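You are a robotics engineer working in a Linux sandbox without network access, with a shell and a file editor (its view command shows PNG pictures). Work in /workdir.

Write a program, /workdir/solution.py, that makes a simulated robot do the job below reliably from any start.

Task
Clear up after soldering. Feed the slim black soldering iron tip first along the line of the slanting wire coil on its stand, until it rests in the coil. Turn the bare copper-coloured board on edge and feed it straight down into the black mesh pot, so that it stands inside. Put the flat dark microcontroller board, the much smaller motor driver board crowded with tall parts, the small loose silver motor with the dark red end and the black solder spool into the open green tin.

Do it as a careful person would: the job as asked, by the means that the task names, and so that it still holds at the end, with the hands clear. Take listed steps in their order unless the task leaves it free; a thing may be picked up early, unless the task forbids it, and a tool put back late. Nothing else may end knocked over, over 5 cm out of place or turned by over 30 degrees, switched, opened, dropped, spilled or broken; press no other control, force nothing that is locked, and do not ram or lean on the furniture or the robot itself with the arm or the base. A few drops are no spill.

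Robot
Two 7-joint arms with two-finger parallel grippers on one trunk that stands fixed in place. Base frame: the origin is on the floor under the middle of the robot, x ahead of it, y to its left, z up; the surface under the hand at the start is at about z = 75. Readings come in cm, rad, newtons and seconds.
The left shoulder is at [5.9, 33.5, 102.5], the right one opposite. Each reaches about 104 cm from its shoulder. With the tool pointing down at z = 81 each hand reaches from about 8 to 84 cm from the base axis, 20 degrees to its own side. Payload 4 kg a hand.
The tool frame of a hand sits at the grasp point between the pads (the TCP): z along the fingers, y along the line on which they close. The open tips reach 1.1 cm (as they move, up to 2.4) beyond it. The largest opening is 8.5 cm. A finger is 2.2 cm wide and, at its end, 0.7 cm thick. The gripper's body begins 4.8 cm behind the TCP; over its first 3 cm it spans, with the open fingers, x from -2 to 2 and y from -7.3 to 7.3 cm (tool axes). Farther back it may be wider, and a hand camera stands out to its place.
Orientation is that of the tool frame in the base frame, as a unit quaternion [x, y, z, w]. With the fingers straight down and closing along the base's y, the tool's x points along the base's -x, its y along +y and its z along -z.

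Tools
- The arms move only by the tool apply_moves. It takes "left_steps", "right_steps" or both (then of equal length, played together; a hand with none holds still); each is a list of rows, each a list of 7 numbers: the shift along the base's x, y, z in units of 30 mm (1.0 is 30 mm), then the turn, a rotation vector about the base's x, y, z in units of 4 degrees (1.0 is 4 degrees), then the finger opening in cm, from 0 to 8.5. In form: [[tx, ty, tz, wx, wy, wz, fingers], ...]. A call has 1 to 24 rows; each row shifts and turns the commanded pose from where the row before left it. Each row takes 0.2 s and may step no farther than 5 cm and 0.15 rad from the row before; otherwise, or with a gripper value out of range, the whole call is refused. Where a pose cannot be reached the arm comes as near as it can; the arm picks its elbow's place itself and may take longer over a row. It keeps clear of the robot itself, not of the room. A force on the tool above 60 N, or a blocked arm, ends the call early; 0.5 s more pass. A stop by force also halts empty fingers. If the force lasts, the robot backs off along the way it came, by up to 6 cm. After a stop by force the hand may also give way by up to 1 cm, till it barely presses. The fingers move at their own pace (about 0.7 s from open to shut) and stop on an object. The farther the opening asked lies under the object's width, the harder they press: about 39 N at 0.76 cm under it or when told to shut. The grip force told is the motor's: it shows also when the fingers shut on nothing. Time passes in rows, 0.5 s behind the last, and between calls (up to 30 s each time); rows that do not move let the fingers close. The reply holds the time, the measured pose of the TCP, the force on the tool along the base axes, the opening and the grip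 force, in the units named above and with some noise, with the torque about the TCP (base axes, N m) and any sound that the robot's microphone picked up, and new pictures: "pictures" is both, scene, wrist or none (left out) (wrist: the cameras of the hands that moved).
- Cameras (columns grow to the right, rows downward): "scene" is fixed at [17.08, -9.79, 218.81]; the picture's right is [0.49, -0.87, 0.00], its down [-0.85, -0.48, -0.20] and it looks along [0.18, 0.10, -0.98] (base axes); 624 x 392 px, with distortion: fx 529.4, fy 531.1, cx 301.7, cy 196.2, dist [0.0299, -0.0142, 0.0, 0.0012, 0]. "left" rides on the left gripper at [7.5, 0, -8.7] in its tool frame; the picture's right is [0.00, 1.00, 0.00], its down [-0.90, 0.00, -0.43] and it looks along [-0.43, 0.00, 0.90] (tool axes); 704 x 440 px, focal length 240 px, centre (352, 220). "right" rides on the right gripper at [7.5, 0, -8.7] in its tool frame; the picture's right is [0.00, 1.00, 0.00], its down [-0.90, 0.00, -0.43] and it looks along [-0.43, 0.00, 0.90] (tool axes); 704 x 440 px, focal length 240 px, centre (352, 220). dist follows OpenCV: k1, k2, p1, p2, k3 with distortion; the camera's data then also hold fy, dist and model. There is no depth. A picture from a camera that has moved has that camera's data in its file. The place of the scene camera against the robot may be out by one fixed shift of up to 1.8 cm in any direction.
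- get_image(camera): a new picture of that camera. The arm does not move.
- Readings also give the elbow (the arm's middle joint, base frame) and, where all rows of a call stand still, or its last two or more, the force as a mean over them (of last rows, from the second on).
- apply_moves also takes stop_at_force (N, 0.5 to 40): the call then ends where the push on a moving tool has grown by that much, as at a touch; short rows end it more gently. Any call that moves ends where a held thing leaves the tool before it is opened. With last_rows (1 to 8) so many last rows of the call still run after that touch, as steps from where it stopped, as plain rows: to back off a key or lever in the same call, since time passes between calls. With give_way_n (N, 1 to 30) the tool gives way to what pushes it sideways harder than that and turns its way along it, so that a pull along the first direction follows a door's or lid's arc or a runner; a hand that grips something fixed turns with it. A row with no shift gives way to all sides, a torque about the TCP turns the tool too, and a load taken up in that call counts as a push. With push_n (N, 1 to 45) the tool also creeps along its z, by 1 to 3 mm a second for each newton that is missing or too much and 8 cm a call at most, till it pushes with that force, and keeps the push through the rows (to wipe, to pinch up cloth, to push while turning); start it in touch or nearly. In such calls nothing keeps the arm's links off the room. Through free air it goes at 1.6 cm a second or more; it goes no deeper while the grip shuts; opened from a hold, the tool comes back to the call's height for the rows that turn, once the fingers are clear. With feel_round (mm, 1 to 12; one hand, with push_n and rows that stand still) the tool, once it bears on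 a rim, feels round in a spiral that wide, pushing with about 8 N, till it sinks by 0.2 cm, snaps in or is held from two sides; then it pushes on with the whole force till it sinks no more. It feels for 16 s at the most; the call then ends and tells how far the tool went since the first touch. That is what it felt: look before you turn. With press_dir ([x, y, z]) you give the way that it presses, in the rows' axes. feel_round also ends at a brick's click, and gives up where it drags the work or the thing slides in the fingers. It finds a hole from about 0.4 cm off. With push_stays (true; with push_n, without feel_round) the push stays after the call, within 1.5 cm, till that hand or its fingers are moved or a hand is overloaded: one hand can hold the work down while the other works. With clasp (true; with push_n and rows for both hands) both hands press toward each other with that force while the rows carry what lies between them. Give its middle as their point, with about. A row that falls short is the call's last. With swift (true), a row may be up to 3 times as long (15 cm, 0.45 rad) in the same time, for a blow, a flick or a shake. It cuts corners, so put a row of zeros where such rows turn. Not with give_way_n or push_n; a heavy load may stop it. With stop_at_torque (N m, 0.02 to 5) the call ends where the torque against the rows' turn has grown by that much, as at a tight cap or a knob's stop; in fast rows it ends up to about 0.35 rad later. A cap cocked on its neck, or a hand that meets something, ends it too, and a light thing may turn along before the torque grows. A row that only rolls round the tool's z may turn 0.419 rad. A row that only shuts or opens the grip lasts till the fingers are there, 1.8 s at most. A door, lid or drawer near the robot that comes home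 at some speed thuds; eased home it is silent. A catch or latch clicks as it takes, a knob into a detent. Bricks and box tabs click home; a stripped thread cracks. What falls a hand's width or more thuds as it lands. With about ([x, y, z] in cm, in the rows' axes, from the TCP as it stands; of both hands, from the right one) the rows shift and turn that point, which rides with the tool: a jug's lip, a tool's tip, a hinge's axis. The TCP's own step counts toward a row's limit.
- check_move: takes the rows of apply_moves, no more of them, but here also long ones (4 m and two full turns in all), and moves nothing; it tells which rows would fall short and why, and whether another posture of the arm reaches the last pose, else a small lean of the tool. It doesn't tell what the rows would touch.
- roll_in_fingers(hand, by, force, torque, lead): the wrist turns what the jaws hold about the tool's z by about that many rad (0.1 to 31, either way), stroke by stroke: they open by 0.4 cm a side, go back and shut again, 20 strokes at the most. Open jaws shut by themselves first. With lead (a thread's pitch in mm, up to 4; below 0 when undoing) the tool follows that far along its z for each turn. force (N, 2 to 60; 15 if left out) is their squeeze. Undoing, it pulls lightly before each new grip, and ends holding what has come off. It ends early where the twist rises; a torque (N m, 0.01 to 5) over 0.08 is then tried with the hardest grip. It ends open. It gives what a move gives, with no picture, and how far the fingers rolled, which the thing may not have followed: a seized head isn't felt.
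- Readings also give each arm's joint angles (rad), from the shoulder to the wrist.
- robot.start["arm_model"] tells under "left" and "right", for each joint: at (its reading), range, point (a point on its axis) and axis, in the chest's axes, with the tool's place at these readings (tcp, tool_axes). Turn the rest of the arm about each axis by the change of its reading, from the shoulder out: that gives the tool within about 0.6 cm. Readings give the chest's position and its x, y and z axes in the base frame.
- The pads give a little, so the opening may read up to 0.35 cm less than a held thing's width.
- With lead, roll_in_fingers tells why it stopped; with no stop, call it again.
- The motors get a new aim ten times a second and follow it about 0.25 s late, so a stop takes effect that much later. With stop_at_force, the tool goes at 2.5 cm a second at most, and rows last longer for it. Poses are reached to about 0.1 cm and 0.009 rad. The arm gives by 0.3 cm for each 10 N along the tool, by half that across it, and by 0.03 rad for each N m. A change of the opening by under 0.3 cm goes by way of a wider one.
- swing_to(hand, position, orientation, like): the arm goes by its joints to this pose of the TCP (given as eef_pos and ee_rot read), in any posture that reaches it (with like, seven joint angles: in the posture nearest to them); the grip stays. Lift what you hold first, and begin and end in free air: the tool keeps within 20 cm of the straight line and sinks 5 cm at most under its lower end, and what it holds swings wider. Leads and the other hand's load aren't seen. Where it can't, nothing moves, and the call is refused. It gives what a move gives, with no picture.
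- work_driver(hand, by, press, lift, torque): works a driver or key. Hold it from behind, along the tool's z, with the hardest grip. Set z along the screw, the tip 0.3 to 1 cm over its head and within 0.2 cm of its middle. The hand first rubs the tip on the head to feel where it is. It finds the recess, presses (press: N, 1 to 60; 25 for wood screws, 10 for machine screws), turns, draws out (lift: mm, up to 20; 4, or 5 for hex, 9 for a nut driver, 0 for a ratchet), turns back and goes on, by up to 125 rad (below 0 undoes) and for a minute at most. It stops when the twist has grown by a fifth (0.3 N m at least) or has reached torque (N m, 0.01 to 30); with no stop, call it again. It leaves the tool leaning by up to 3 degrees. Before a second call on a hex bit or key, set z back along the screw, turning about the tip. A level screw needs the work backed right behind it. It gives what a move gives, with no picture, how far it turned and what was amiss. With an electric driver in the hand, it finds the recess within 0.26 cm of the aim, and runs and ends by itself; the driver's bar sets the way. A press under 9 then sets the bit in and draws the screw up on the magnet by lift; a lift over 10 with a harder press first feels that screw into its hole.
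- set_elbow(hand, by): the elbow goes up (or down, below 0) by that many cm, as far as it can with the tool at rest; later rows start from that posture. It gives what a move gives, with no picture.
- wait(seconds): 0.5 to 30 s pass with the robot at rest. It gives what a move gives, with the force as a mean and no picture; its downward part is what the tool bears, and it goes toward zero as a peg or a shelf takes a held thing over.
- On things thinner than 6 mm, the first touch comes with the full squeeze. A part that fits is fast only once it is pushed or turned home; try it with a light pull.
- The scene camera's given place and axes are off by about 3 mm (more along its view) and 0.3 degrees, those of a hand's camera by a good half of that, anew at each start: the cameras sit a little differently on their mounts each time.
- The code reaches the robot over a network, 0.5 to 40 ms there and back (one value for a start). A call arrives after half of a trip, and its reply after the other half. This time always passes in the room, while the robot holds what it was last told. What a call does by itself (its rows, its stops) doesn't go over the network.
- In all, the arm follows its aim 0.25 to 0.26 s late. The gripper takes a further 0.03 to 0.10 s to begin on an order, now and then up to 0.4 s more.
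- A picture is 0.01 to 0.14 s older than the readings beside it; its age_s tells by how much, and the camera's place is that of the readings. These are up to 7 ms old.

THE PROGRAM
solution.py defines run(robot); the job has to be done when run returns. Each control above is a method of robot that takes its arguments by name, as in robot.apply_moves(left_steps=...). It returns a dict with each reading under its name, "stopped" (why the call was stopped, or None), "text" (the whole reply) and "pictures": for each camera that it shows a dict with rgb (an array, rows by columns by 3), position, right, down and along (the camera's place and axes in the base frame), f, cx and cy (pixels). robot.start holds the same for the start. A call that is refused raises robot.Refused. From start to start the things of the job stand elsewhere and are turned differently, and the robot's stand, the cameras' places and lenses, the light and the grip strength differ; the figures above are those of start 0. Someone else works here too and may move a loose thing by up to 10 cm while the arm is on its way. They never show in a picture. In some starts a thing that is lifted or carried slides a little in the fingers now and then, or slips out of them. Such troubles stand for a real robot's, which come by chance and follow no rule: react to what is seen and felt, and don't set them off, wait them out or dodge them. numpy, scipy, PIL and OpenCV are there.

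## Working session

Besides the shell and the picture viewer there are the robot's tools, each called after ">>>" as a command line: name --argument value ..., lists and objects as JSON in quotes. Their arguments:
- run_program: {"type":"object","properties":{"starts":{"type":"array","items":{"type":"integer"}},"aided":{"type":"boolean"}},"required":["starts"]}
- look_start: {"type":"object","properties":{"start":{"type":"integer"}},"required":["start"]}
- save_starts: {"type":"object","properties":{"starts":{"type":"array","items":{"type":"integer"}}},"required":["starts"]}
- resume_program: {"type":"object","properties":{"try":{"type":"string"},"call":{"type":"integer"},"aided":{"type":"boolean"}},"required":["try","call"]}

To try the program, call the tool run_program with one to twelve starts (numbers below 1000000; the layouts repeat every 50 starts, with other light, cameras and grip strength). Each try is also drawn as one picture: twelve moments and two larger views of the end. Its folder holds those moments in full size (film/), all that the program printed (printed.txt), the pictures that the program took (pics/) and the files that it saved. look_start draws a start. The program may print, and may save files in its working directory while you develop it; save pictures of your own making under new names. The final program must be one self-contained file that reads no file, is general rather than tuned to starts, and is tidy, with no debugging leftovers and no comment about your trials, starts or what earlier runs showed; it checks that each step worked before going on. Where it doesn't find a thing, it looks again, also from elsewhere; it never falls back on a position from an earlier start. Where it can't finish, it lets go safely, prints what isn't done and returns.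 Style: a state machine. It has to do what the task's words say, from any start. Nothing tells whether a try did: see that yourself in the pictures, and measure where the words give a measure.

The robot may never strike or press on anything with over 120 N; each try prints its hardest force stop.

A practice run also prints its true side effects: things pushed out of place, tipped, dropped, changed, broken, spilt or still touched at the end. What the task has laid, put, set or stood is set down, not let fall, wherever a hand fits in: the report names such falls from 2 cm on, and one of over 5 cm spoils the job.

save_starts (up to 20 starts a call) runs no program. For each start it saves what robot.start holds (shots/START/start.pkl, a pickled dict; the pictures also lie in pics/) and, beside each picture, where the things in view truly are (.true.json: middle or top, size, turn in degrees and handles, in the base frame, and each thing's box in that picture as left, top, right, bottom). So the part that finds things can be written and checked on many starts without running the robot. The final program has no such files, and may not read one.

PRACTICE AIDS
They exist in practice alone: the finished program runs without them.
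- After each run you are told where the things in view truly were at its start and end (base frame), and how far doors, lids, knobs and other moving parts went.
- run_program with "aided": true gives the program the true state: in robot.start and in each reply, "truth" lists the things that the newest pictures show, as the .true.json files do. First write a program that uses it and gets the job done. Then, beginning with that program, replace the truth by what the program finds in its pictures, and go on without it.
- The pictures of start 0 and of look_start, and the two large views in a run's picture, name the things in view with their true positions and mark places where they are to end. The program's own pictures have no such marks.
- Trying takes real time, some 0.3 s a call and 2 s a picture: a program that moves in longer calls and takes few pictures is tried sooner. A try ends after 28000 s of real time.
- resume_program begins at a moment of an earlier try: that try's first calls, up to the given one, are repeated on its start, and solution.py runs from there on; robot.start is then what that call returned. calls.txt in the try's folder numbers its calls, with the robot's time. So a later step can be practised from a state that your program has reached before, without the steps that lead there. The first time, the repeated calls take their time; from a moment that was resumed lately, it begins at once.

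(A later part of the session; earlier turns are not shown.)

>>> run_program --starts '[1,3,4,5]' --aided true

```text
start 1: the program ran to its end; ended at 1539 s after 1475 calls; force stops 0; side effects: none; picture: runs/026_start1/film.png
truly, at the start (base frame, cm): cordless soldering iron middle [48.8, -8.8, 75.6], turned -90.0 degrees; iron stand coil top [67.0, -6.0, 76.2], turned -90.0 degrees; copper perfboard middle [55.6, -17.6, 75.1], turned 149.0 degrees; pen pot top [56.5, -51.2, 75.4], turned 82.0 degrees; microcontroller board middle [47.9, 20.7, 75.7], turned 171.0 degrees; battery tin top [64.9, 14.1, 75.4], turned 86.0 degrees; motor driver board middle [63.2, 1.5, 76.4], turned 173.0 degrees; small brushed motor middle [54.8, 35.1, 76.2], turned -60.0 degrees; solder spool middle [48.2, 28.9, 76.7], turned 39.0 degrees; battery tin middle [64.9, 14.1, 77.5], turned 86.0 degrees; iron stand middle [67.0, -8.0, 78.2], turned -90.0 degrees; pen pot middle [56.5, -51.2, 79.9], turned 82.0 degrees; data cable middle [77.6, -16.2, 75.3]; earphone splitter middle [76.6, 32.4, 75.3], turned 165.0 degrees; anticlockwise propeller middle [73.9, 58.5, 98.0], turned -90.0 degrees; front left motor middle [73.9, 58.5, 94.8], turned to 0.0 degrees (shut 0.0, open 360.0)
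truly, at the end (base frame, cm): cordless soldering iron middle [66.9, -9.0, 81.1], turned 17.0 degrees; iron stand coil top [66.9, -5.2, 76.2], turned -90.0 degrees; copper perfboard middle [56.5, -53.0, 78.6], turned -179.0 degrees; pen pot top [56.5, -51.2, 75.4], turned 82.0 degrees; microcontroller board middle [47.9, 20.7, 75.7], turned 171.0 degrees; battery tin top [64.9, 14.1, 75.4], turned 86.0 degrees; motor driver board middle [62.2, 16.1, 76.8], turned -141.0 degrees; small brushed motor middle [66.6, 18.9, 76.5], turned -94.0 degrees; solder spool middle [48.2, 28.9, 76.7], turned 39.0 degrees; pen pot middle [56.5, -51.2, 79.9], turned 82.0 degrees; anticlockwise propeller middle [73.9, 58.5, 98.0], turned -90.0 degrees; front left motor middle [73.9, 58.5, 94.8], turned to 0.0 degrees (shut 0.0, open 360.0)
truly, parts that move: front left motor turns from 0 (shut) to 360 (open) degrees: 0 at the start, 0 to 0 on the way, 0 at the end; front right motor turns from 0 (shut) to 360 (open) degrees: -0 at the start, -0 to -0 on the way, -0 at the end; transmitter power switch slides from 0 (shut) to 8 (open) mm: 0 at the start, 0 to 0 on the way, 0 at the end; roll trim slider slides from -8 (shut) to 8 (open) mm: -0 at the start, -0 to -0 on the way, -0 at the end; pitch stick turns from 0 (shut) to 24 (open) degrees: 0 at the start, 0 to 0 on the way, 0 at the end; sprung minus contact slides from 0 (shut) to 5 (open) mm: -0 at the start, -0 to -0 on the way, -0 at the end; kitchen scale tare button slides from 0 (shut) to 2 (open) mm: -0 at the start, -0 to -0 on the way, -0 at the end; iron power switch slides from 0 (shut) to 6 (open) mm: 0 at the start, 0 to 0 on the way, 0 at the end
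f the arm reaches the last pose)
   [1462] check left hand would fall short: row 3 (row 3: joint 1 at its end (1 is at the shoulder); short by 5.7 cm and 0.192 rad; another posture of the arm reaches the last pose)
   [1463] check left hand would fall short: row 1 (row 1: joint 1 at its end (1 is at the shoulder); short by 13.7 cm and 0.489 rad; another posture of the arm reaches the last pose)
   [1464] check left hand would fall short: row 2 (row 2: joint 1 at its end (1 is at the shoulder); short by 13.6 cm and 0.0 rad; another posture of the arm reaches the last pose)
   [1465] check left hand would fall short: row 1, 2 (row 1: joint 1 at its end (1 is at the shoulder); short by 13.8 cm and 0.0 rad; another posture of the arm reaches the last pose)
   [1466] check left hand would fall short: row 2 (row 2: joint 1 at its end (1 is at the shoulder); short by 13.8 cm and 0.489 rad; another posture of the arm reaches the last pose)
   [1467] check left hand would fall short: row 2 (row 2: joint 1 at its end (1 is at the shoulder); short by 14.7 cm and 0.489 rad; another posture of the arm reaches the last pose)
   [1468] check left hand would fall short: row 2 (row 2: joint 1 at its end (1 is at the shoulder); short by 16.8 cm and 0.541 rad; another posture of the arm reaches the last pose)
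   [1469] check left hand would fall short: row 2 (row 2: joint 1 at its end (1 is at the shoulder); short by 13.8 cm and 0.541 rad; another posture of the arm reaches the last pose)
   [1470] check left hand would fall short: row 2 (row 2: joint 1 at its end (1 is at the shoulder); short by 13.6 cm and 0.0 rad; another posture of the arm reaches the last pose)
   [1471] check left hand would fall short: row 3 (row 3: joint 1 at its end (1 is at the shoulder); short by 13.8 cm and 0.0 rad; another posture of the arm reaches the last pose)
   [1472] check left hand would fall short: row 2 (row 2: joint 1 at its end (1 is at the shoulder); short by 16.1 cm and 0.559 rad; another posture of the arm reaches the last pose)
   [1473] check left hand would fall short: row 2 (row 2: joint 1 at its end (1 is at the shoulder); short by 16.0 cm and 0.0 rad; another posture of the arm reaches the last pose)
controller: no clear way for the left hand
[1473] finish controller/controller t=1532.0 cpu=345
Not done: controller, spool
END copper perfboard [56.5, -53.0, 78.6] -179.0 78
END cordless soldering iron [66.9, -9.0, 81.1] 17.0 38
setbacks {'controller': 13, 'spool': 9} done 4

start 3: the program ran to its end; ended at 1970 s after 1330 calls; force stops 0; side effects: none; picture: runs/026_start3/film.png
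truly, at the start (base frame, cm): cordless soldering iron middle [43.8, -3.8, 75.6], turned -90.0 degrees; iron stand coil top [62.0, -1.0, 76.2], turned -90.0 degrees; copper perfboard middle [60.7, -15.5, 75.1], turned -29.0 degrees; pen pot top [57.4, -51.8, 75.4], turned -91.0 degrees; microcontroller board middle [50.9, 10.8, 75.7], turned -136.0 degrees; battery tin top [50.4, 26.8, 75.4], turned -22.0 degrees; motor driver board middle [69.1, 20.5, 76.4], turned -77.0 degrees; small brushed motor middle [44.5, 53.4, 76.2], turned 104.0 degrees; solder spool middle [42.4, 46.3, 76.7], turned -88.0 degrees; battery tin middle [50.4, 26.8, 77.5], turned -22.0 degrees; iron stand middle [62.0, -3.0, 78.2], turned -90.0 degrees; data cable middle [72.6, -11.2, 75.3]; usb plug middle [77.3, -6.2, 75.4], turned 17.0 degrees; anticlockwise propeller middle [68.9, 63.5, 98.0], turned -90.0 degrees; front left motor middle [68.9, 63.5, 94.8], turned to 0.0 degrees (shut 0.0, open 360.0); clockwise propeller middle [89.1, 38.4, 98.0], turned -90.0 degrees
truly, at the end (base frame, cm): cordless soldering iron middle [61.9, -1.9, 81.1], turned 15.0 degrees; iron stand coil top [61.9, 1.8, 76.2], turned -90.0 degrees; copper perfboard middle [57.4, -53.4, 78.6], turned 1.0 degrees; pen pot top [57.4, -51.8, 75.4], turned -91.0 degrees; microcontroller board middle [54.1, 25.2, 76.1], turned -112.0 degrees; battery tin top [50.4, 26.8, 75.4], turned -22.0 degrees; motor driver board middle [46.5, 25.0, 76.8], turned -113.0 degrees; small brushed motor middle [47.7, 30.6, 76.5], turned 162.0 degrees; solder spool middle [42.4, 46.3, 76.7], turned -88.0 degrees; pen pot middle [57.4, -51.8, 79.9], turned -91.0 degrees; battery tin middle [50.4, 26.8, 77.5], turned -22.0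 degrees; anticlockwise propeller middle [68.9, 63.5, 98.0], turned -90.0 degrees; front left motor middle [68.9, 63.5, 94.8], turned to 0.0 degrees (shut 0.0, open 360.0)
truly, parts that move: front left motor turns from 0 (shut) to 360 (open) degrees: 0 at the start, 0 to 0 on the way, 0 at the end; front right motor turns from 0 (shut) to 360 (open) degrees: -0 at the start, -0 to -0 on the way, -0 at the end; transmitter power switch slides from 0 (shut) to 8 (open) mm: 0 at the start, 0 to 0 on the way, 0 at the end; roll trim slider slides from -8 (shut) to 8 (open) mm: -0 at the start, -0 to -0 on the way, -0 at the end; pitch stick turns from 0 (shut) to 24 (open) degrees: 0 at the start, 0 to 0 on the way, 0 at the end; kitchen scale tare button slides from 0 (shut) to 2 (open) mm: -0 at the start, -0 to -0 on the way, -0 at the end; sprung minus contact slides from 0 (shut) to 5 (open) mm: -0 at the start, -0 to -0 on the way, -0 at the end; roll gimbal turns from 0 (shut) to 24 (open) degrees: -0 at the start, -0 to -0 on the way, -0 at the end
d would fall short: row 4 (row 4: joint 1 at its end (1 is at the shoulder); short by 3.7 cm and 0.297 rad; another posture of the arm reaches the last pose)
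   [1315] check left hand would fall short: row 2 (row 2: joint 1 at its end (1 is at the shoulder); short by 11.5 cm and 0.297 rad; another posture of the arm reaches the last pose)
   [1316] check left hand would fall short: row 3 (row 3: joint 1 at its end (1 is at the shoulder); short by 13.0 cm and 0.0 rad; another posture of the arm reaches the last pose)
   [1317] check left hand would fall short: row 3 (row 3: joint 1 at its end (1 is at the shoulder); short by 11.4 cm and 0.297 rad; another posture of the arm reaches the last pose)
   [1318] check left hand would fall short: row 3 (row 3: joint 1 at its end (1 is at the shoulder); short by 11.3 cm and 0.332 rad; another posture of the arm reaches the last pose)
   [1319] check left hand would fall short: row 3 (row 3: joint 1 at its end (1 is at the shoulder); short by 13.1 cm and 0.0 rad; another posture of the arm reaches the last pose)
   [1320] check left hand would fall short: row 2, 3 (row 2: joint 1 at its end (1 is at the shoulder); short by 4.2 cm and 0.209 rad; another posture of the arm reaches the last pose)
   [1321] check left hand would fall short: row 3 (row 3: joint 1 at its end (1 is at the shoulder); short by 14.7 cm and 0.0 rad; another posture of the arm reaches the last pose)
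   [1322] check left hand would fall short: row 4 (row 4: joint 1 at its end (1 is at the shoulder); short by 12.9 cm and 0.017 rad; another posture of the arm reaches the last pose)
   [1323] check left hand would fall short: row 4 (row 4: joint 1 at its end (1 is at the shoulder); short by 14.7 cm and 0.0 rad; another posture of the arm reaches the last pose)
   [1324] check left hand would fall short: row 3 (row 3: joint 1 at its end (1 is at the shoulder); short by 11.8 cm and 0.297 rad; another posture of the arm reaches the last pose)
   [1325] check left hand would fall short: row 3 (row 3: joint 1 at its end (1 is at the shoulder); short by 12.2 cm and 0.332 rad; another posture of the arm reaches the last pose)
   [1328] spot r12 v1 stand#3 0.78 seen 0.97 [61.91 -0.14 75.  ] -90 err [0.01 0.06] 0.0
   [1328] shift handle [-0.02 -0.13] 0.84
[1328] finish motor/motor t=1965.0 cpu=362
Not done: spool
END copper perfboard [57.4, -53.4, 78.6] 1.0 74
END cordless soldering iron [61.9, -1.9, 81.1] 15.0 38
setbacks {'iron': 3, 'spool': 9} done 5

start 4: the program ran to its end; ended at 536 s after 346 calls; force stops 0; side effects: none; picture: runs/026_start4/film.png
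truly, at the start (base frame, cm): cordless soldering iron middle [38.8, -8.8, 75.6], turned -90.0 degrees; iron stand coil top [57.0, -6.0, 76.2], turned -90.0 degrees; copper perfboard middle [49.1, -18.2, 75.1], turned 101.0 degrees; pen pot top [47.5, -36.3, 75.4], turned 94.0 degrees; microcontroller board middle [39.3, 0.5, 75.7], turned 88.0 degrees; battery tin top [50.1, 19.6, 75.4], turned 89.0 degrees; motor driver board middle [67.5, 20.0, 76.4], turned -64.0 degrees; small brushed motor middle [51.9, 33.3, 76.2], turned 112.0 degrees; solder spool middle [47.9, 45.2, 76.7], turned -61.0 degrees; iron stand middle [57.0, -8.0, 78.2], turned -90.0 degrees; data cable middle [67.6, -16.2, 75.3]; pen pot middle [47.5, -36.3, 79.9], turned 94.0 degrees; usb plug middle [72.3, -11.2, 75.4], turned 17.0 degrees; anticlockwise propeller middle [63.9, 58.5, 98.0], turned -90.0 degrees; battery tin middle [50.1, 19.6, 77.5], turned 89.0 degrees; front left motor middle [63.9, 58.5, 94.8], turned to 0.0 degrees (shut 0.0, open 360.0)
truly, at the end (base frame, cm): cordless soldering iron middle [57.0, -8.9, 81.1], turned 19.0 degrees; iron stand coil top [56.9, -5.1, 76.2], turned -88.0 degrees; copper perfboard middle [47.7, -37.9, 78.7], turned 0.0 degrees; pen pot top [47.5, -36.3, 75.4], turned 94.0 degrees; microcontroller board middle [50.1, 15.4, 76.1], turned -1.0 degrees; battery tin top [50.1, 19.6, 75.4], turned 89.0 degrees; motor driver board middle [47.0, 22.3, 76.8], turned -7.0 degrees; small brushed motor middle [47.9, 25.6, 76.5], turned 0.0 degrees; solder spool middle [53.4, 22.6, 77.1], turned -115.0 degrees; pen pot middle [47.5, -36.3, 79.9], turned 94.0 degrees; anticlockwise propeller middle [63.9, 58.5, 98.0], turned -90.0 degrees; front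 left motor middle [63.9, 58.5, 94.8], turned to 0.0 degrees (shut 0.0, open 360.0); battery tin middle [50.1, 19.6, 77.5], turned 89.0 degrees; iron power switch middle [56.3, -11.0, 83.2], slid to 0.0 (shut 0.0, open 0.6); bench brush middle [70.0, -46.0, 76.4], turned -80.0 degrees
truly, parts that move: front left motor turns from 0 (shut) to 360 (open) degrees: 0 at the start, 0 to 0 on the way, 0 at the end; transmitter power switch slides from 0 (shut) to 8 (open) mm: 0 at the start, 0 to 0 on the way, 0 at the end; roll gimbal turns from 0 (shut) to 24 (open) degrees: -0 at the start, -0 to -0 on the way, -0 at the end; front right motor turns from 0 (shut) to 360 (open) degrees: -0 at the start, -0 to -0 on the way, -0 at the end; pitch stick turns from 0 (shut) to 24 (open) degrees: 0 at the start, 0 to 0 on the way, 0 at the end; sprung minus contact slides from 0 (shut) to 5 (open) mm: -0 at the start, -0 to -0 on the way, -0 at the end; kitchen scale tare button slides from 0 (shut) to 2 (open) mm: -0 at the start, -0 to -0 on the way, -0 at the end; roll trim slider slides from -8 (shut) to 8 (open) mm: -0 at the start, -0 to -0 on the way, -0 at the end
n True
   [294] 469.9 left stopped in row 9 (left hand): the force on the tool changed  p[48.54, 25.47, 78.34] F[0.9, 0.8, 0.0] w2.31
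   TRUTH small brushed motor [48.2, 25.6, 76.6] -> [47.9, 25.6, 76.5] 0.0 22
   [295] fingers left 2.91 w2.88 g0.1 F[-0.1, 0.3, -0.2] p[48.53 25.47 78.34] z[-0.18  0.   -0.98] az-90
[296] check_part motor/motor t=474.1 cpu=166
   [299] spot r2.5 v1 tin#0 0.91 seen 0.92 [49.97 19.75 75.  ] 90 err [-0.13  0.15] 1.2
   [299] spot r3.5 v1 motor#7 0.56 seen 0.97 [47.69 25.5  75.4 ] 6 err [-0.21 -0.1 ] 5.9
[299] take_part spool/spool t=475.2 cpu=168
   [303] spot r2.5 v1 spool#8 0.91 seen 0.97 [48.   45.11 75.  ] 6 err [ 0.1  -0.09] 0.1
   [306] spot r2.5 v1 spool#8 0.92 seen 0.97 [48.01 45.15 75.  ] 6 err [ 0.11 -0.05] 0.3
   [313] fingers left 3.10 w4.36 g22.3 F[-0.4, -1.0, 0.8] p[47.81 44.89 77.94] z[ 0.08  0.19 -0.98] az65
   [314] HELD spool off [0.03 0.04 0.01] -0.0 w 4.36 z 81.2
[314] place_part spool/spool t=498.4 cpu=169
   [317] in_place tin False
   [320] spot r2.5 v1 tin#0 0.88 seen 0.93 [50.24 19.78 75.  ] 90 err [0.14 0.18] 1.4
   [323] in_place tin False
   [326] spot r2.5 v1 tin#0 0.88 seen 0.93 [50.26 19.83 75.  ] 90 err [0.16 0.23] 1.4
   [329] in_place tin True
   [333] 519.3 left stopped in row 8 (left hand): the force on the tool changed  p[53.1, 22.54, 78.33] F[0.9, 0.4, -0.4] w4.29
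   [334] fingers left 4.89 w4.89 g0.0 F[-0.5, 0.6, -0.6] p[53.1  22.54 78.33] z[ 0.19  0.06 -0.98] az15
[335] check_part spool/spool t=523.4 cpu=172
   [338] spot r2.5 v1 tin#0 0.87 seen 0.96 [49.98 19.72 75.  ] 90 err [-0.12  0.12] 1.4
   [338] spot r3.5 v1 spool#8 0.67 seen 0.97 [53.24 22.7  75.4 ] -0 err [-0.16  0.1 ] -0.1
[338] review spool/spool t=524.7 cpu=172
   [341] spot r2.5 v1 tin#0 0.87 seen 0.96 [49.93 19.73 75.  ] 90 err [-0.17  0.13] 1.4
   [341] spot r3.5 v1 controller#5 0.53 seen 0.97 [50.18 15.36 75.4 ] 1 err [ 0.08 -0.04] 2.3
   [341] spot r3.5 v1 driver#6 0.42 seen 0.97 [46.76 22.21 75.4 ] -0 err [-0.24 -0.09] 6.8
   [341] covered True
   [341] spot r3.5 v1 motor#7 0.65 seen 0.97 [47.8  25.54 75.4 ] 2 err [-0.1  -0.06] 2.1
   [341] spot r3.5 v1 spool#8 0.66 seen 0.97 [53.2  22.68 75.4 ] 0 err [-0.2   0.08] 0.3
   [344] spot r12 v1 stand#3 0.78 seen 0.97 [56.97 -7.03 75.  ] -87 err [-0.03  0.07] 1.4
   [344] shift handle [ 0.05 -0.21] 0.87
[344] finish spool/spool t=531.3 cpu=176
All done.
END copper perfboard [47.7, -37.9, 78.7] 0.0 80
END cordless soldering iron [57.0, -8.9, 81.1] 19.0 38
setbacks {} done 6

start 5: the program ran to its end; ended at 3177 s after 1849 calls; force stops 0; side effects: prop was pushed out of place; small brushed motor was let fall 5 cm into its place; picture: runs/026_start5/film.png
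truly, at the start (base frame, cm): cordless soldering iron middle [43.8, -8.8, 75.6], turned -90.0 degrees; iron stand coil top [62.0, -6.0, 76.2], turned -90.0 degrees; copper perfboard middle [43.5, -37.1, 75.1], turned -178.0 degrees; pen pot top [51.7, -27.7, 75.4], turned -87.0 degrees; microcontroller board middle [43.7, -2.7, 75.7], turned 57.0 degrees; battery tin top [55.9, 18.0, 75.4], turned 165.0 degrees; motor driver board middle [55.5, 0.6, 76.4], turned -29.0 degrees; small brushed motor middle [47.0, 39.8, 76.2], turned 64.0 degrees; solder spool middle [53.8, 36.9, 76.7], turned -91.0 degrees; battery tin middle [55.9, 18.0, 77.5], turned 165.0 degrees; pen pot middle [51.7, -27.7, 79.9], turned -87.0 degrees; iron stand middle [62.0, -8.0, 78.2], turned -90.0 degrees; anticlockwise propeller middle [68.9, 58.5, 98.0], turned -90.0 degrees; front left motor middle [68.9, 58.5, 94.8], turned to 0.0 degrees (shut 0.0, open 360.0)
truly, at the end (base frame, cm): cordless soldering iron middle [62.1, -9.2, 81.1], turned 8.0 degrees; iron stand coil top [62.1, -5.4, 76.2], turned -90.0 degrees; copper perfboard middle [51.9, -29.4, 78.7], turned -180.0 degrees; pen pot top [51.7, -27.7, 75.4], turned -87.0 degrees; microcontroller board middle [46.0, -4.0, 75.7], turned 60.0 degrees; battery tin top [55.9, 18.0, 75.4], turned 165.0 degrees; motor driver board middle [55.5, 0.6, 76.4], turned -29.0 degrees; small brushed motor middle [46.6, 42.1, 76.3], turned 33.0 degrees; solder spool middle [51.9, 33.9, 76.7], turned -111.0 degrees; pen pot middle [51.7, -27.7, 79.9], turned -87.0 degrees; battery tin middle [55.9, 18.0, 77.5], turned 165.0 degrees; iron power switch middle [61.3, -11.1, 83.4], slid to 0.0 (shut 0.0, open 0.6)
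truly, parts that move: front left motor turns from 0 (shut) to 360 (open) degrees: 0 at the start, -115.1 to 0 on the way, -115.1 at the end; yaw trim slider slides from -8 (shut) to 8 (open) mm: -0 at the start, -0 to -0 on the way, -0 at the end; transmitter power switch slides from 0 (shut) to 8 (open) mm: 0 at the start, 0 to 0 on the way, 0 at the end; roll trim slider slides from -8 (shut) to 8 (open) mm: -0 at the start, -0 to -0 on the way, -0 at the end; pitch stick turns from 0 (shut) to 24 (open) degrees: 0 at the start, 0 to 0 on the way, 0 at the end; roll gimbal turns from 0 (shut) to 24 (open) degrees: -0 at the start, -0 to -0 on the way, -0 at the end; kitchen scale tare button slides from 0 (shut) to 2 (open) mm: -0 at the start, -0 to -0 on the way, -0 at the end; sprung minus contact slides from 0 (shut) to 5 (open) mm: -0 at the start, -0 to -0 on the way, -0 at the end
] p[51.91 34.03 77.8 ] z[ 0. -0. -1.] az-60
   [1786] HELD spool off [ 0.04  0.   -0.03] 0.0 w 4.31 z 81.3
   [1790] 3084.7 left stopped in row 8 (left hand): the force on the tool changed  p[52.0, 34.16, 77.81] F[-0.1, -0.3, -0.2] w4.31
   [1791] fingers left 4.91 w4.94 g0.2 F[0.1, 0.0, -0.3] p[52.   34.16 77.81] z[ 0. -0. -1.] az-60
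   [1795] spot r2.5 v1 spool#8 0.91 seen 0.97 [52.01 34.15 75.  ] 0 err [0.01 0.05] 0.5
spool: no grasp has room
[1795] recover spool/spool t=3089.5 cpu=785
[1796] move_aside spool/spool t=3093.8 cpu=787
   [1799] spot r2.5 v1 spool#8 0.90 seen 0.97 [52.04 34.23 75.  ] -2 err [0.04 0.13] -0.1
   [1802] spot r2.5 v1 spool#8 0.86 seen 0.96 [52.03 34.21 75.  ] -3 err [0.03 0.11] 0.2
   [1809] fingers left 3.10 w4.31 g42.0 F[-0.3, 0.5, 1.0] p[51.98 34.25 77.75] z[-0.  0. -1.] az15
   [1810] HELD spool off [0.   0.06 0.01] 0.0 w 4.31 z 81.3
   [1814] 3119.2 left stopped in row 9 (left hand): the force on the tool changed  p[52.01, 33.95, 77.76] F[-0.4, -0.5, -0.6] w4.31
   [1815] fingers left 4.91 w4.89 g0.1 F[-0.2, 0.6, -0.1] p[52.01 33.95 77.76] z[-0.  0. -1.] az15
   [1819] spot r2.5 v1 spool#8 0.92 seen 0.97 [52.   33.97 75.  ] 7 err [-0.   -0.03] 0.1
spool: no grasp has room
[1819] recover spool/spool t=3124.3 cpu=791
[1820] move_aside spool/spool t=3128.9 cpu=794
   [1823] spot r2.5 v1 spool#8 0.87 seen 0.97 [52.02 33.97 75.  ] 4 err [ 0.02 -0.03] 0.4
   [1826] spot r2.5 v1 spool#8 0.85 seen 0.96 [52.05 33.93 75.  ] 2 err [ 0.05 -0.07] 0.2
   [1832] fingers left 3.10 w4.33 g41.7 F[-0.5, -0.3, 0.3] p[52.05 33.88 77.7 ] z[ 0. -0. -1.] az-60
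   [1833] HELD spool off [-0.03 -0.01  0.02] 0.0 w 4.33 z 81.3
   [1837] 3154.8 left stopped in row 10 (left hand): the force on the tool changed p[51.95, 33.84, 77.69] F[-0.7, 0.6, -1.6] w4.33
   [1838] fingers left 4.93 w4.98 g0.0 F[0.1, -0.1, 0.0] p[51.96 33.84 77.69] z[ 0. -0. -1.] az-60
   [1842] spot r2.5 v1 spool#8 0.90 seen 0.97 [51.93 33.93 75.  ] 1 err [0.03 0.03] -0.5
spool: no grasp has room
[1842] recover spool/spool t=3159.6 cpu=797
[1843] review spool/spool t=3163.8 cpu=797
   [1847] spot r12 v1 stand#3 0.82 seen 0.97 [62.08 -7.36 75.  ] -90 err [-0.02  0.04] 0.0
   [1847] shift handle [-0.01 -0.05] 0.86
[1847] finish spool/spool t=3170.8 cpu=798
Not done: controller, driver, motor, spool
END copper perfboard [51.9, -29.4, 78.7] -180.0 79
END cordless soldering iron [62.1, -9.2, 81.1] 8.0 37
setbacks {'board': 2, 'controller': 9, 'driver': 9, 'motor': 9, 'spool': 9} done 2
```

```bash
cd /workdir; cat > tools/show.sh <<'E'
#!/bin/bash
# condensed log: drops repeated check lines
awk '/check (left|right) hand would/{c++; if(c<=1) print substr($0,1,150); next} {if(c>1) print "      (+" c-1 " checks)"; c=0; print substr($0,1,170)}' runs/$1/printed.txt | sed -e 's/stopped in row [0-9]* ([a-z]* hand): the force on the tool changed */STOP /'
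E
chmod +x tools/show.sh; tools/show.sh 026_start4 | head -150
```

```text
[0] survey survey/None t=0.0 cpu=0
   survey tin#0 0.90 seen 1.00 [49.92 19.79 75.  ] 89 err [-0.18  0.19] -0.4
   survey pot#2 0.61 seen 1.00 [ 47.42 -36.41  75.  ] 2 err [-0.08 -0.11] 0.5
   survey stand#3 0.71 seen 1.00 [57.   -8.09 75.  ] -90 err [-0.   -0.09] 0.0
   survey board#1 0.97 seen 1.00 [ 49.02 -18.29  75.  ] 101 err [-0.08 -0.09] -0.0
   survey iron#4 0.54 seen 1.00 [38.62 -8.85 75.  ] 0 err [-0.18 -0.05] 0.2
   survey motor#7 0.59 seen 1.00 [51.92 33.39 75.  ] 113 err [0.02 0.09] 0.6
   survey spool#8 0.77 seen 1.00 [47.89 45.27 75.  ] 7 err [-0.01  0.07] -0.4
   survey controller#5 0.50 seen 1.00 [39.34  0.45 75.  ] 89 err [ 0.04 -0.05] 0.6
   survey driver#6 0.62 seen 1.00 [67.55 20.04 75.  ] -67 err [0.05 0.04] -3.0
   clutter 4614 spots 241
   mount right [-0.19 -0.03  0.03] [ 0.12 -0.06  0.04]
   mount left [-0.04 -0.19  0.  ] [-0.44  0.67 -1.48]
   [104] spot r3 v2 iron#4 0.70 seen 0.98 [38.72 -8.79 75.  ] 2 err [-0.08  0.01] 1.8
   [110] spot r3 v2 motor#7 0.61 seen 0.99 [51.85 33.29 75.  ] 114 err [-0.05 -0.01] 1.6
   [116] spot r3 v2 driver#6 0.57 seen 0.99 [67.36 20.04 75.  ] -63 err [-0.14  0.04] 1.4
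[116] take_iron iron/iron t=187.6 cpu=139
   [125] spot r2.5 v3 stand#3 0.81 seen 0.99 [57.   -7.97 75.  ] -88 err [-0.    0.03] 1.7
   [128] spot r2.5 v1 iron#4 0.69 seen 0.97 [38.71 -8.84 75.  ] 1 err [-0.09 -0.04] 1.4
   [131] spot r2.5 v1 iron#4 0.68 seen 0.97 [38.65 -8.84 75.  ] 2 err [-0.15 -0.04] 1.6
   [138] fingers left -0.10 w1.18 g21.9 F[0.0, -1.0, 0.4] p[37.45 -8.73 77.62] z[ 0.18  0.   -0.98] az1
   [139] HELD iron off [ 0.15 -0.03  0.08] 0.0 w 1.18 z 78.0
[139] aim_iron iron/iron t=219.8 cpu=144
   [144] shift coil [-0.27  0.29] 0.71
[144] feed_iron iron/iron t=231.0 cpu=144
   TRUTH iron stand [57.0, -8.0, 78.2] -> [56.7, -7.3, 78.2] -91.0 0
   [146] 238.3 left STOP p[56.71, -10.58, 85.6] F[0.2, -0.1, -0.6] w1.18
   [147] 241.0 left STOP p[56.84, -9.97, 85.86] F[0.9, -0.1, -0.1] w1.18
   TRUTH iron stand [56.7, -7.2, 78.2] -> [56.8, -8.0, 78.2] -90.0 0
   TRUTH iron stand [56.8, -8.0, 78.2] -> [56.9, -7.1, 78.2] -89.0 0
   [150] 251.2 left STOP p[56.91, -10.26, 85.42] F[0.4, 0.5, 1.2] w1.18
   [152] 257.9 left STOP p[57.02, -8.03, 83.44] F[-0.6, -0.2, -0.3] w1.18
   [153] shift coil [-0.01  0.77] 0.5
[153] leave_iron iron/iron t=257.9 cpu=145
   [154] fingers left 2.38 w2.37 g0.0 F[-0.2, -0.4, -1.1] p[56.96 -8.1  83.45] z[ 0.02 -0.68 -0.73] az92
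   [159] spot r12 v1 stand#3 0.77 seen 0.97 [56.93 -7.04 75.  ] -87 err [-0.07  0.06] 1.2
   [159] shift handle [ 0.08 -0.22] 0.86
[159] take_board board/board t=269.0 cpu=146
   [162] spot r2.5 v1 board#1 0.99 seen 0.97 [ 49.07 -18.33  75.  ] 103 err [-0.03 -0.13] 1.8
   [165] spot r2.5 v1 board#1 0.99 seen 0.97 [ 49.1  -18.36  75.  ] 103 err [-0.   -0.16] 1.6
   [173] 284.9 left STOP p[49.53, -18.26, 77.2] F[0.5, 0.2, 1.3] w5.77
   [174] fingers left 3.70 w4.94 g21.7 F[-0.8, 0.8, 2.4] p[ 49.53 -18.26  77.36] z[ 0.34  0.07 -0.94] az12
   [175] HELD board off [-0.   -0.03 -0.03] 0.0 w 4.94 z 77.8
[175] hand_over board/board t=287.8 cpu=147
   [181] in_grip 0.89 moved [ 0.55  0.   -0.97] 15.8
   [182] HELD board off [-0.53  0.    1.02] 15.7 w 4.94 z 82.5
   [189] fingers right 0.00 w0.44 g18.3 F[1.6, -2.1, 0.1] p[ 45.99 -17.55  84.38] z[ 0.    0.91 -0.42] az-0
   [190] HELD board off [ 0.    0.04 -0.1 ] 1.0 w 0.15 z 82.5
   [190] fingers left 6.44 w6.46 g0.1 F[-0.5, 0.6, -0.8] p[ 46.01 -12.68  83.95] z[-0.   -0.87 -0.5 ] az-90
[191] feed_board board/board t=316.6 cpu=151
   [197] spot r2.5 v1 pot#2 0.65 seen 0.80 [ 47.6 -36.3  75. ] 1 err [ 0.1 -0. ] 0.3
   [205] 344.0 right stopped in row 20 (right hand): the force on the tool change p[47.61, -36.67, 83.22] F[0.3, 0.0, 0.6] w0.15
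   [206] fingers right 0.79 w0.78 g0.0 F[0.3, 0.3, 0.5] p[ 47.71 -36.63  83.19] z[-0.   -0.08 -1.  ] az0
   TRUTH copper perfboard [47.7, -36.9, 78.7] -> [47.7, -37.8, 78.7] 0.0 81
[209] check_board board/board t=351.1 cpu=152
   [218] spot r2.5 v3 pot#2 0.62 seen 0.99 [ 47.53 -36.13  75.  ] 1 err [0.03 0.17] -0.2
   [218] lean 16.085850434924545
[218] take_part controller/controller t=360.1 cpu=153
   [223] spot r2.5 v1 controller#5 0.74 seen 0.97 [39.22  0.28 75.  ] 90 err [-0.08 -0.22] 2.3
   [226] spot r2.5 v1 controller#5 0.73 seen 0.96 [39.34  0.48 75.  ] 90 err [ 0.04 -0.02] 2.0
   [231] fingers left 4.30 w5.64 g21.7 F[0.3, 0.6, -0.1] p[39.01  0.56 77.05] z[ 0.  0. -1.] az0
   [232] HELD controller off [-0.09  0.04 -0.03] 0.0 w 5.64 z 81.4
[232] place_part controller/controller t=381.4 cpu=156
   [234] HELD controller off [-0.07  0.03  0.6 ] 1.6 w 5.47 z 81.2
   [235] in_place tin True
   [239] 392.8 left STOP p[50.11, 15.61, 78.14] F[1.0, 0.0, -0.3] w5.47
   [240] fingers left 6.07 w6.12 g0.0 F[0.1, 0.4, -1.2] p[50.11 15.61 78.14] z[ 0.01 -0.   -1.  ] az-91
[241] check_part controller/controller t=396.6 cpu=156
   [244] spot r2.5 v1 tin#0 0.93 seen 0.95 [49.92 19.76 75.  ] 90 err [-0.18  0.16] 1.1
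   [244] spot r3.5 v1 controller#5 0.42 seen 0.97 [50.2  15.39 75.4 ] 1 err [ 0.1  -0.01] 2.3
[244] take_part driver/driver t=397.9 cpu=158
   [247] spot r2.5 v1 driver#6 0.77 seen 0.97 [67.41 20.01 75.  ] -66 err [-0.09  0.01] -2.5
   [250] spot r2.5 v1 driver#6 0.71 seen 0.96 [67.32 20.   75.  ] -65 err [-0.18  0.  ] -0.8
   [259] fingers left 1.10 w2.06 g18.7 F[0.8, 0.0, 2.8] p[67.32 19.98 77.69] z[ 0. -0. -1.] az-65
   [260] HELD driver off [ 0.03  0.14 -0.05] 1.0 w 2.06 z 81.2
[260] place_part driver/driver t=419.8 cpu=161
   [263] in_place tin True
   [266] 429.9 left STOP p[46.9, 22.33, 78.27] F[-0.7, -0.2, -0.5] w2.05
   [267] fingers left 2.65 w2.64 g0.0 F[-0.1, -0.4, 0.2] p[46.87 22.31 78.26] z[ 0.  0. -1.] az0
[268] check_part driver/driver t=433.8 cpu=162
   [271] spot r2.5 v1 tin#0 0.91 seen 0.97 [49.99 19.74 75.  ] 90 err [-0.11  0.14] 1.3
   [271] spot r3.5 v1 driver#6 0.41 seen 0.97 [46.73 22.2  75.4 ] -7 err [-0.27 -0.1 ] 0.2
   [271] covered True
[271] take_part motor/motor t=434.9 cpu=164
   [274] spot r2.5 v1 motor#7 0.72 seen 0.97 [51.84 33.16 75.  ] 114 err [-0.06 -0.14] 1.6
   [277] spot r2.5 v1 motor#7 0.67 seen 0.96 [51.96 33.19 75.  ] 117 err [ 0.06 -0.11] 5.0
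   [285] fingers left 1.10 w2.31 g21.7 F[0.8, 0.7, 0.4] p[51.83 33.55 77.94] z[ 0.08 -0.16 -0.98] az27
   [286] HELD motor off [-0.06  0.03 -0.05] 3.0 w 2.31 z 81.3
[286] place_part motor/motor t=454.9 cpu=165
   [290] in_place tin True
   [294] 469.9 left STOP p[48.54, 25.47, 78.34] F[0.9, 0.8, 0.0] w2.31
   TRUTH small brushed motor [48.2, 25.6, 76.6] -> [47.9, 25.6, 76.5] 0.0 22
   [295] fingers left 2.91 w2.88 g0.1 F[-0.1, 0.3, -0.2] p[48.53 25.47 78.34] z[-0.18  0.   -0.98] az-90
[296] check_part motor/motor t=474.1 cpu=166
   [299] spot r2.5 v1 tin#0 0.91 seen 0.92 [49.97 19.75 75.  ] 90 err [-0.13  0.15] 1.2
   [299] spot r3.5 v1 motor#7 0.56 seen 0.97 [47.69 25.5  75.4 ] 6 err [-0.21 -0.1 ] 5.9
[299] take_part spool/spool t=475.2 cpu=168
   [303] spot r2.5 v1 spool#8 0.91 seen 0.97 [48.   45.11 75.  ] 6 err [ 0.1  -0.09] 0.1
   [306] spot r2.5 v1 spool#8 0.92 seen 0.97 [48.01 45.15 75.  ] 6 err [ 0.11 -0.05] 0.3
   [313] fingers left 3.10 w4.36 g22.3 F[-0.4, -1.0, 0.8] p[47.81 44.89 77.94] z[ 0.08  0.19 -0.98] az65
   [314] HELD spool off [0.03 0.04 0.01] -0.0 w 4.36 z 81.2
[314] place_part spool/spool t=498.4 cpu=169
   [317] in_place tin False
   [320] spot r2.5 v1 tin#0 0.88 seen 0.93 [50.24 19.78 75.  ] 90 err [0.14 0.18] 1.4
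   [323] in_place tin False
   [326] spot r2.5 v1 tin#0 0.88 seen 0.93 [50.26 19.83 75.  ] 90 err [0.16 0.23] 1.4
   [329] in_place tin True
   [333] 519.3 left STOP p[53.1, 22.54, 78.33] F[0.9, 0.4, -0.4] w4.29
   [334] fingers left 4.89 w4.89 g0.0 F[-0.5, 0.6, -0.6] p[53.1  22.54 78.33] z[ 0.19  0.06 -0.98] az15
[335] check_part spool/spool t=523.4 cpu=172
   [338] spot r2.5 v1 tin#0 0.87 seen 0.96 [49.98 19.72 75.  ] 90 err [-0.12  0.12] 1.4
   [338] spot r3.5 v1 spool#8 0.67 seen 0.97 [53.24 22.7  75.4 ] -0 err [-0.16  0.1 ] -0.1
[338] review spool/spool t=524.7 cpu=172
   [341] spot r2.5 v1 tin#0 0.87 seen 0.96 [49.93 19.73 75.  ] 90 err [-0.17  0.13] 1.4
   [341] spot r3.5 v1 controller#5 0.53 seen 0.97 [50.18 15.36 75.4 ] 1 err [ 0.08 -0.04] 2.3
   [341] spot r3.5 v1 driver#6 0.42 seen 0.97 [46.76 22.21 75.4 ] -0 err [-0.24 -0.09] 6.8
   [341] covered True
   [341] spot r3.5 v1 motor#7 0.65 seen 0.97 [47.8  25.54 75.4 ] 2 err [-0.1  -0.06] 2.1
   [341] spot r3.5 v1 spool#8 0.66 seen 0.97 [53.2  22.68 75.4 ] 0 err [-0.2   0.08] 0.3
   [344] spot r12 v1 stand#3 0.78 seen 0.97 [56.97 -7.03 75.  ] -87 err [-0.03  0.07] 1.4
   [344] shift handle [ 0.05 -0.21] 0.87
[344] finish spool/spool t=531.3 cpu=176
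All done.
END copper perfboard [47.7, -37.9, 78.7] 0.0 80
END cordless soldering iron [57.0, -8.9, 81.1] 19.0 38
setbacks {} done 6 
```

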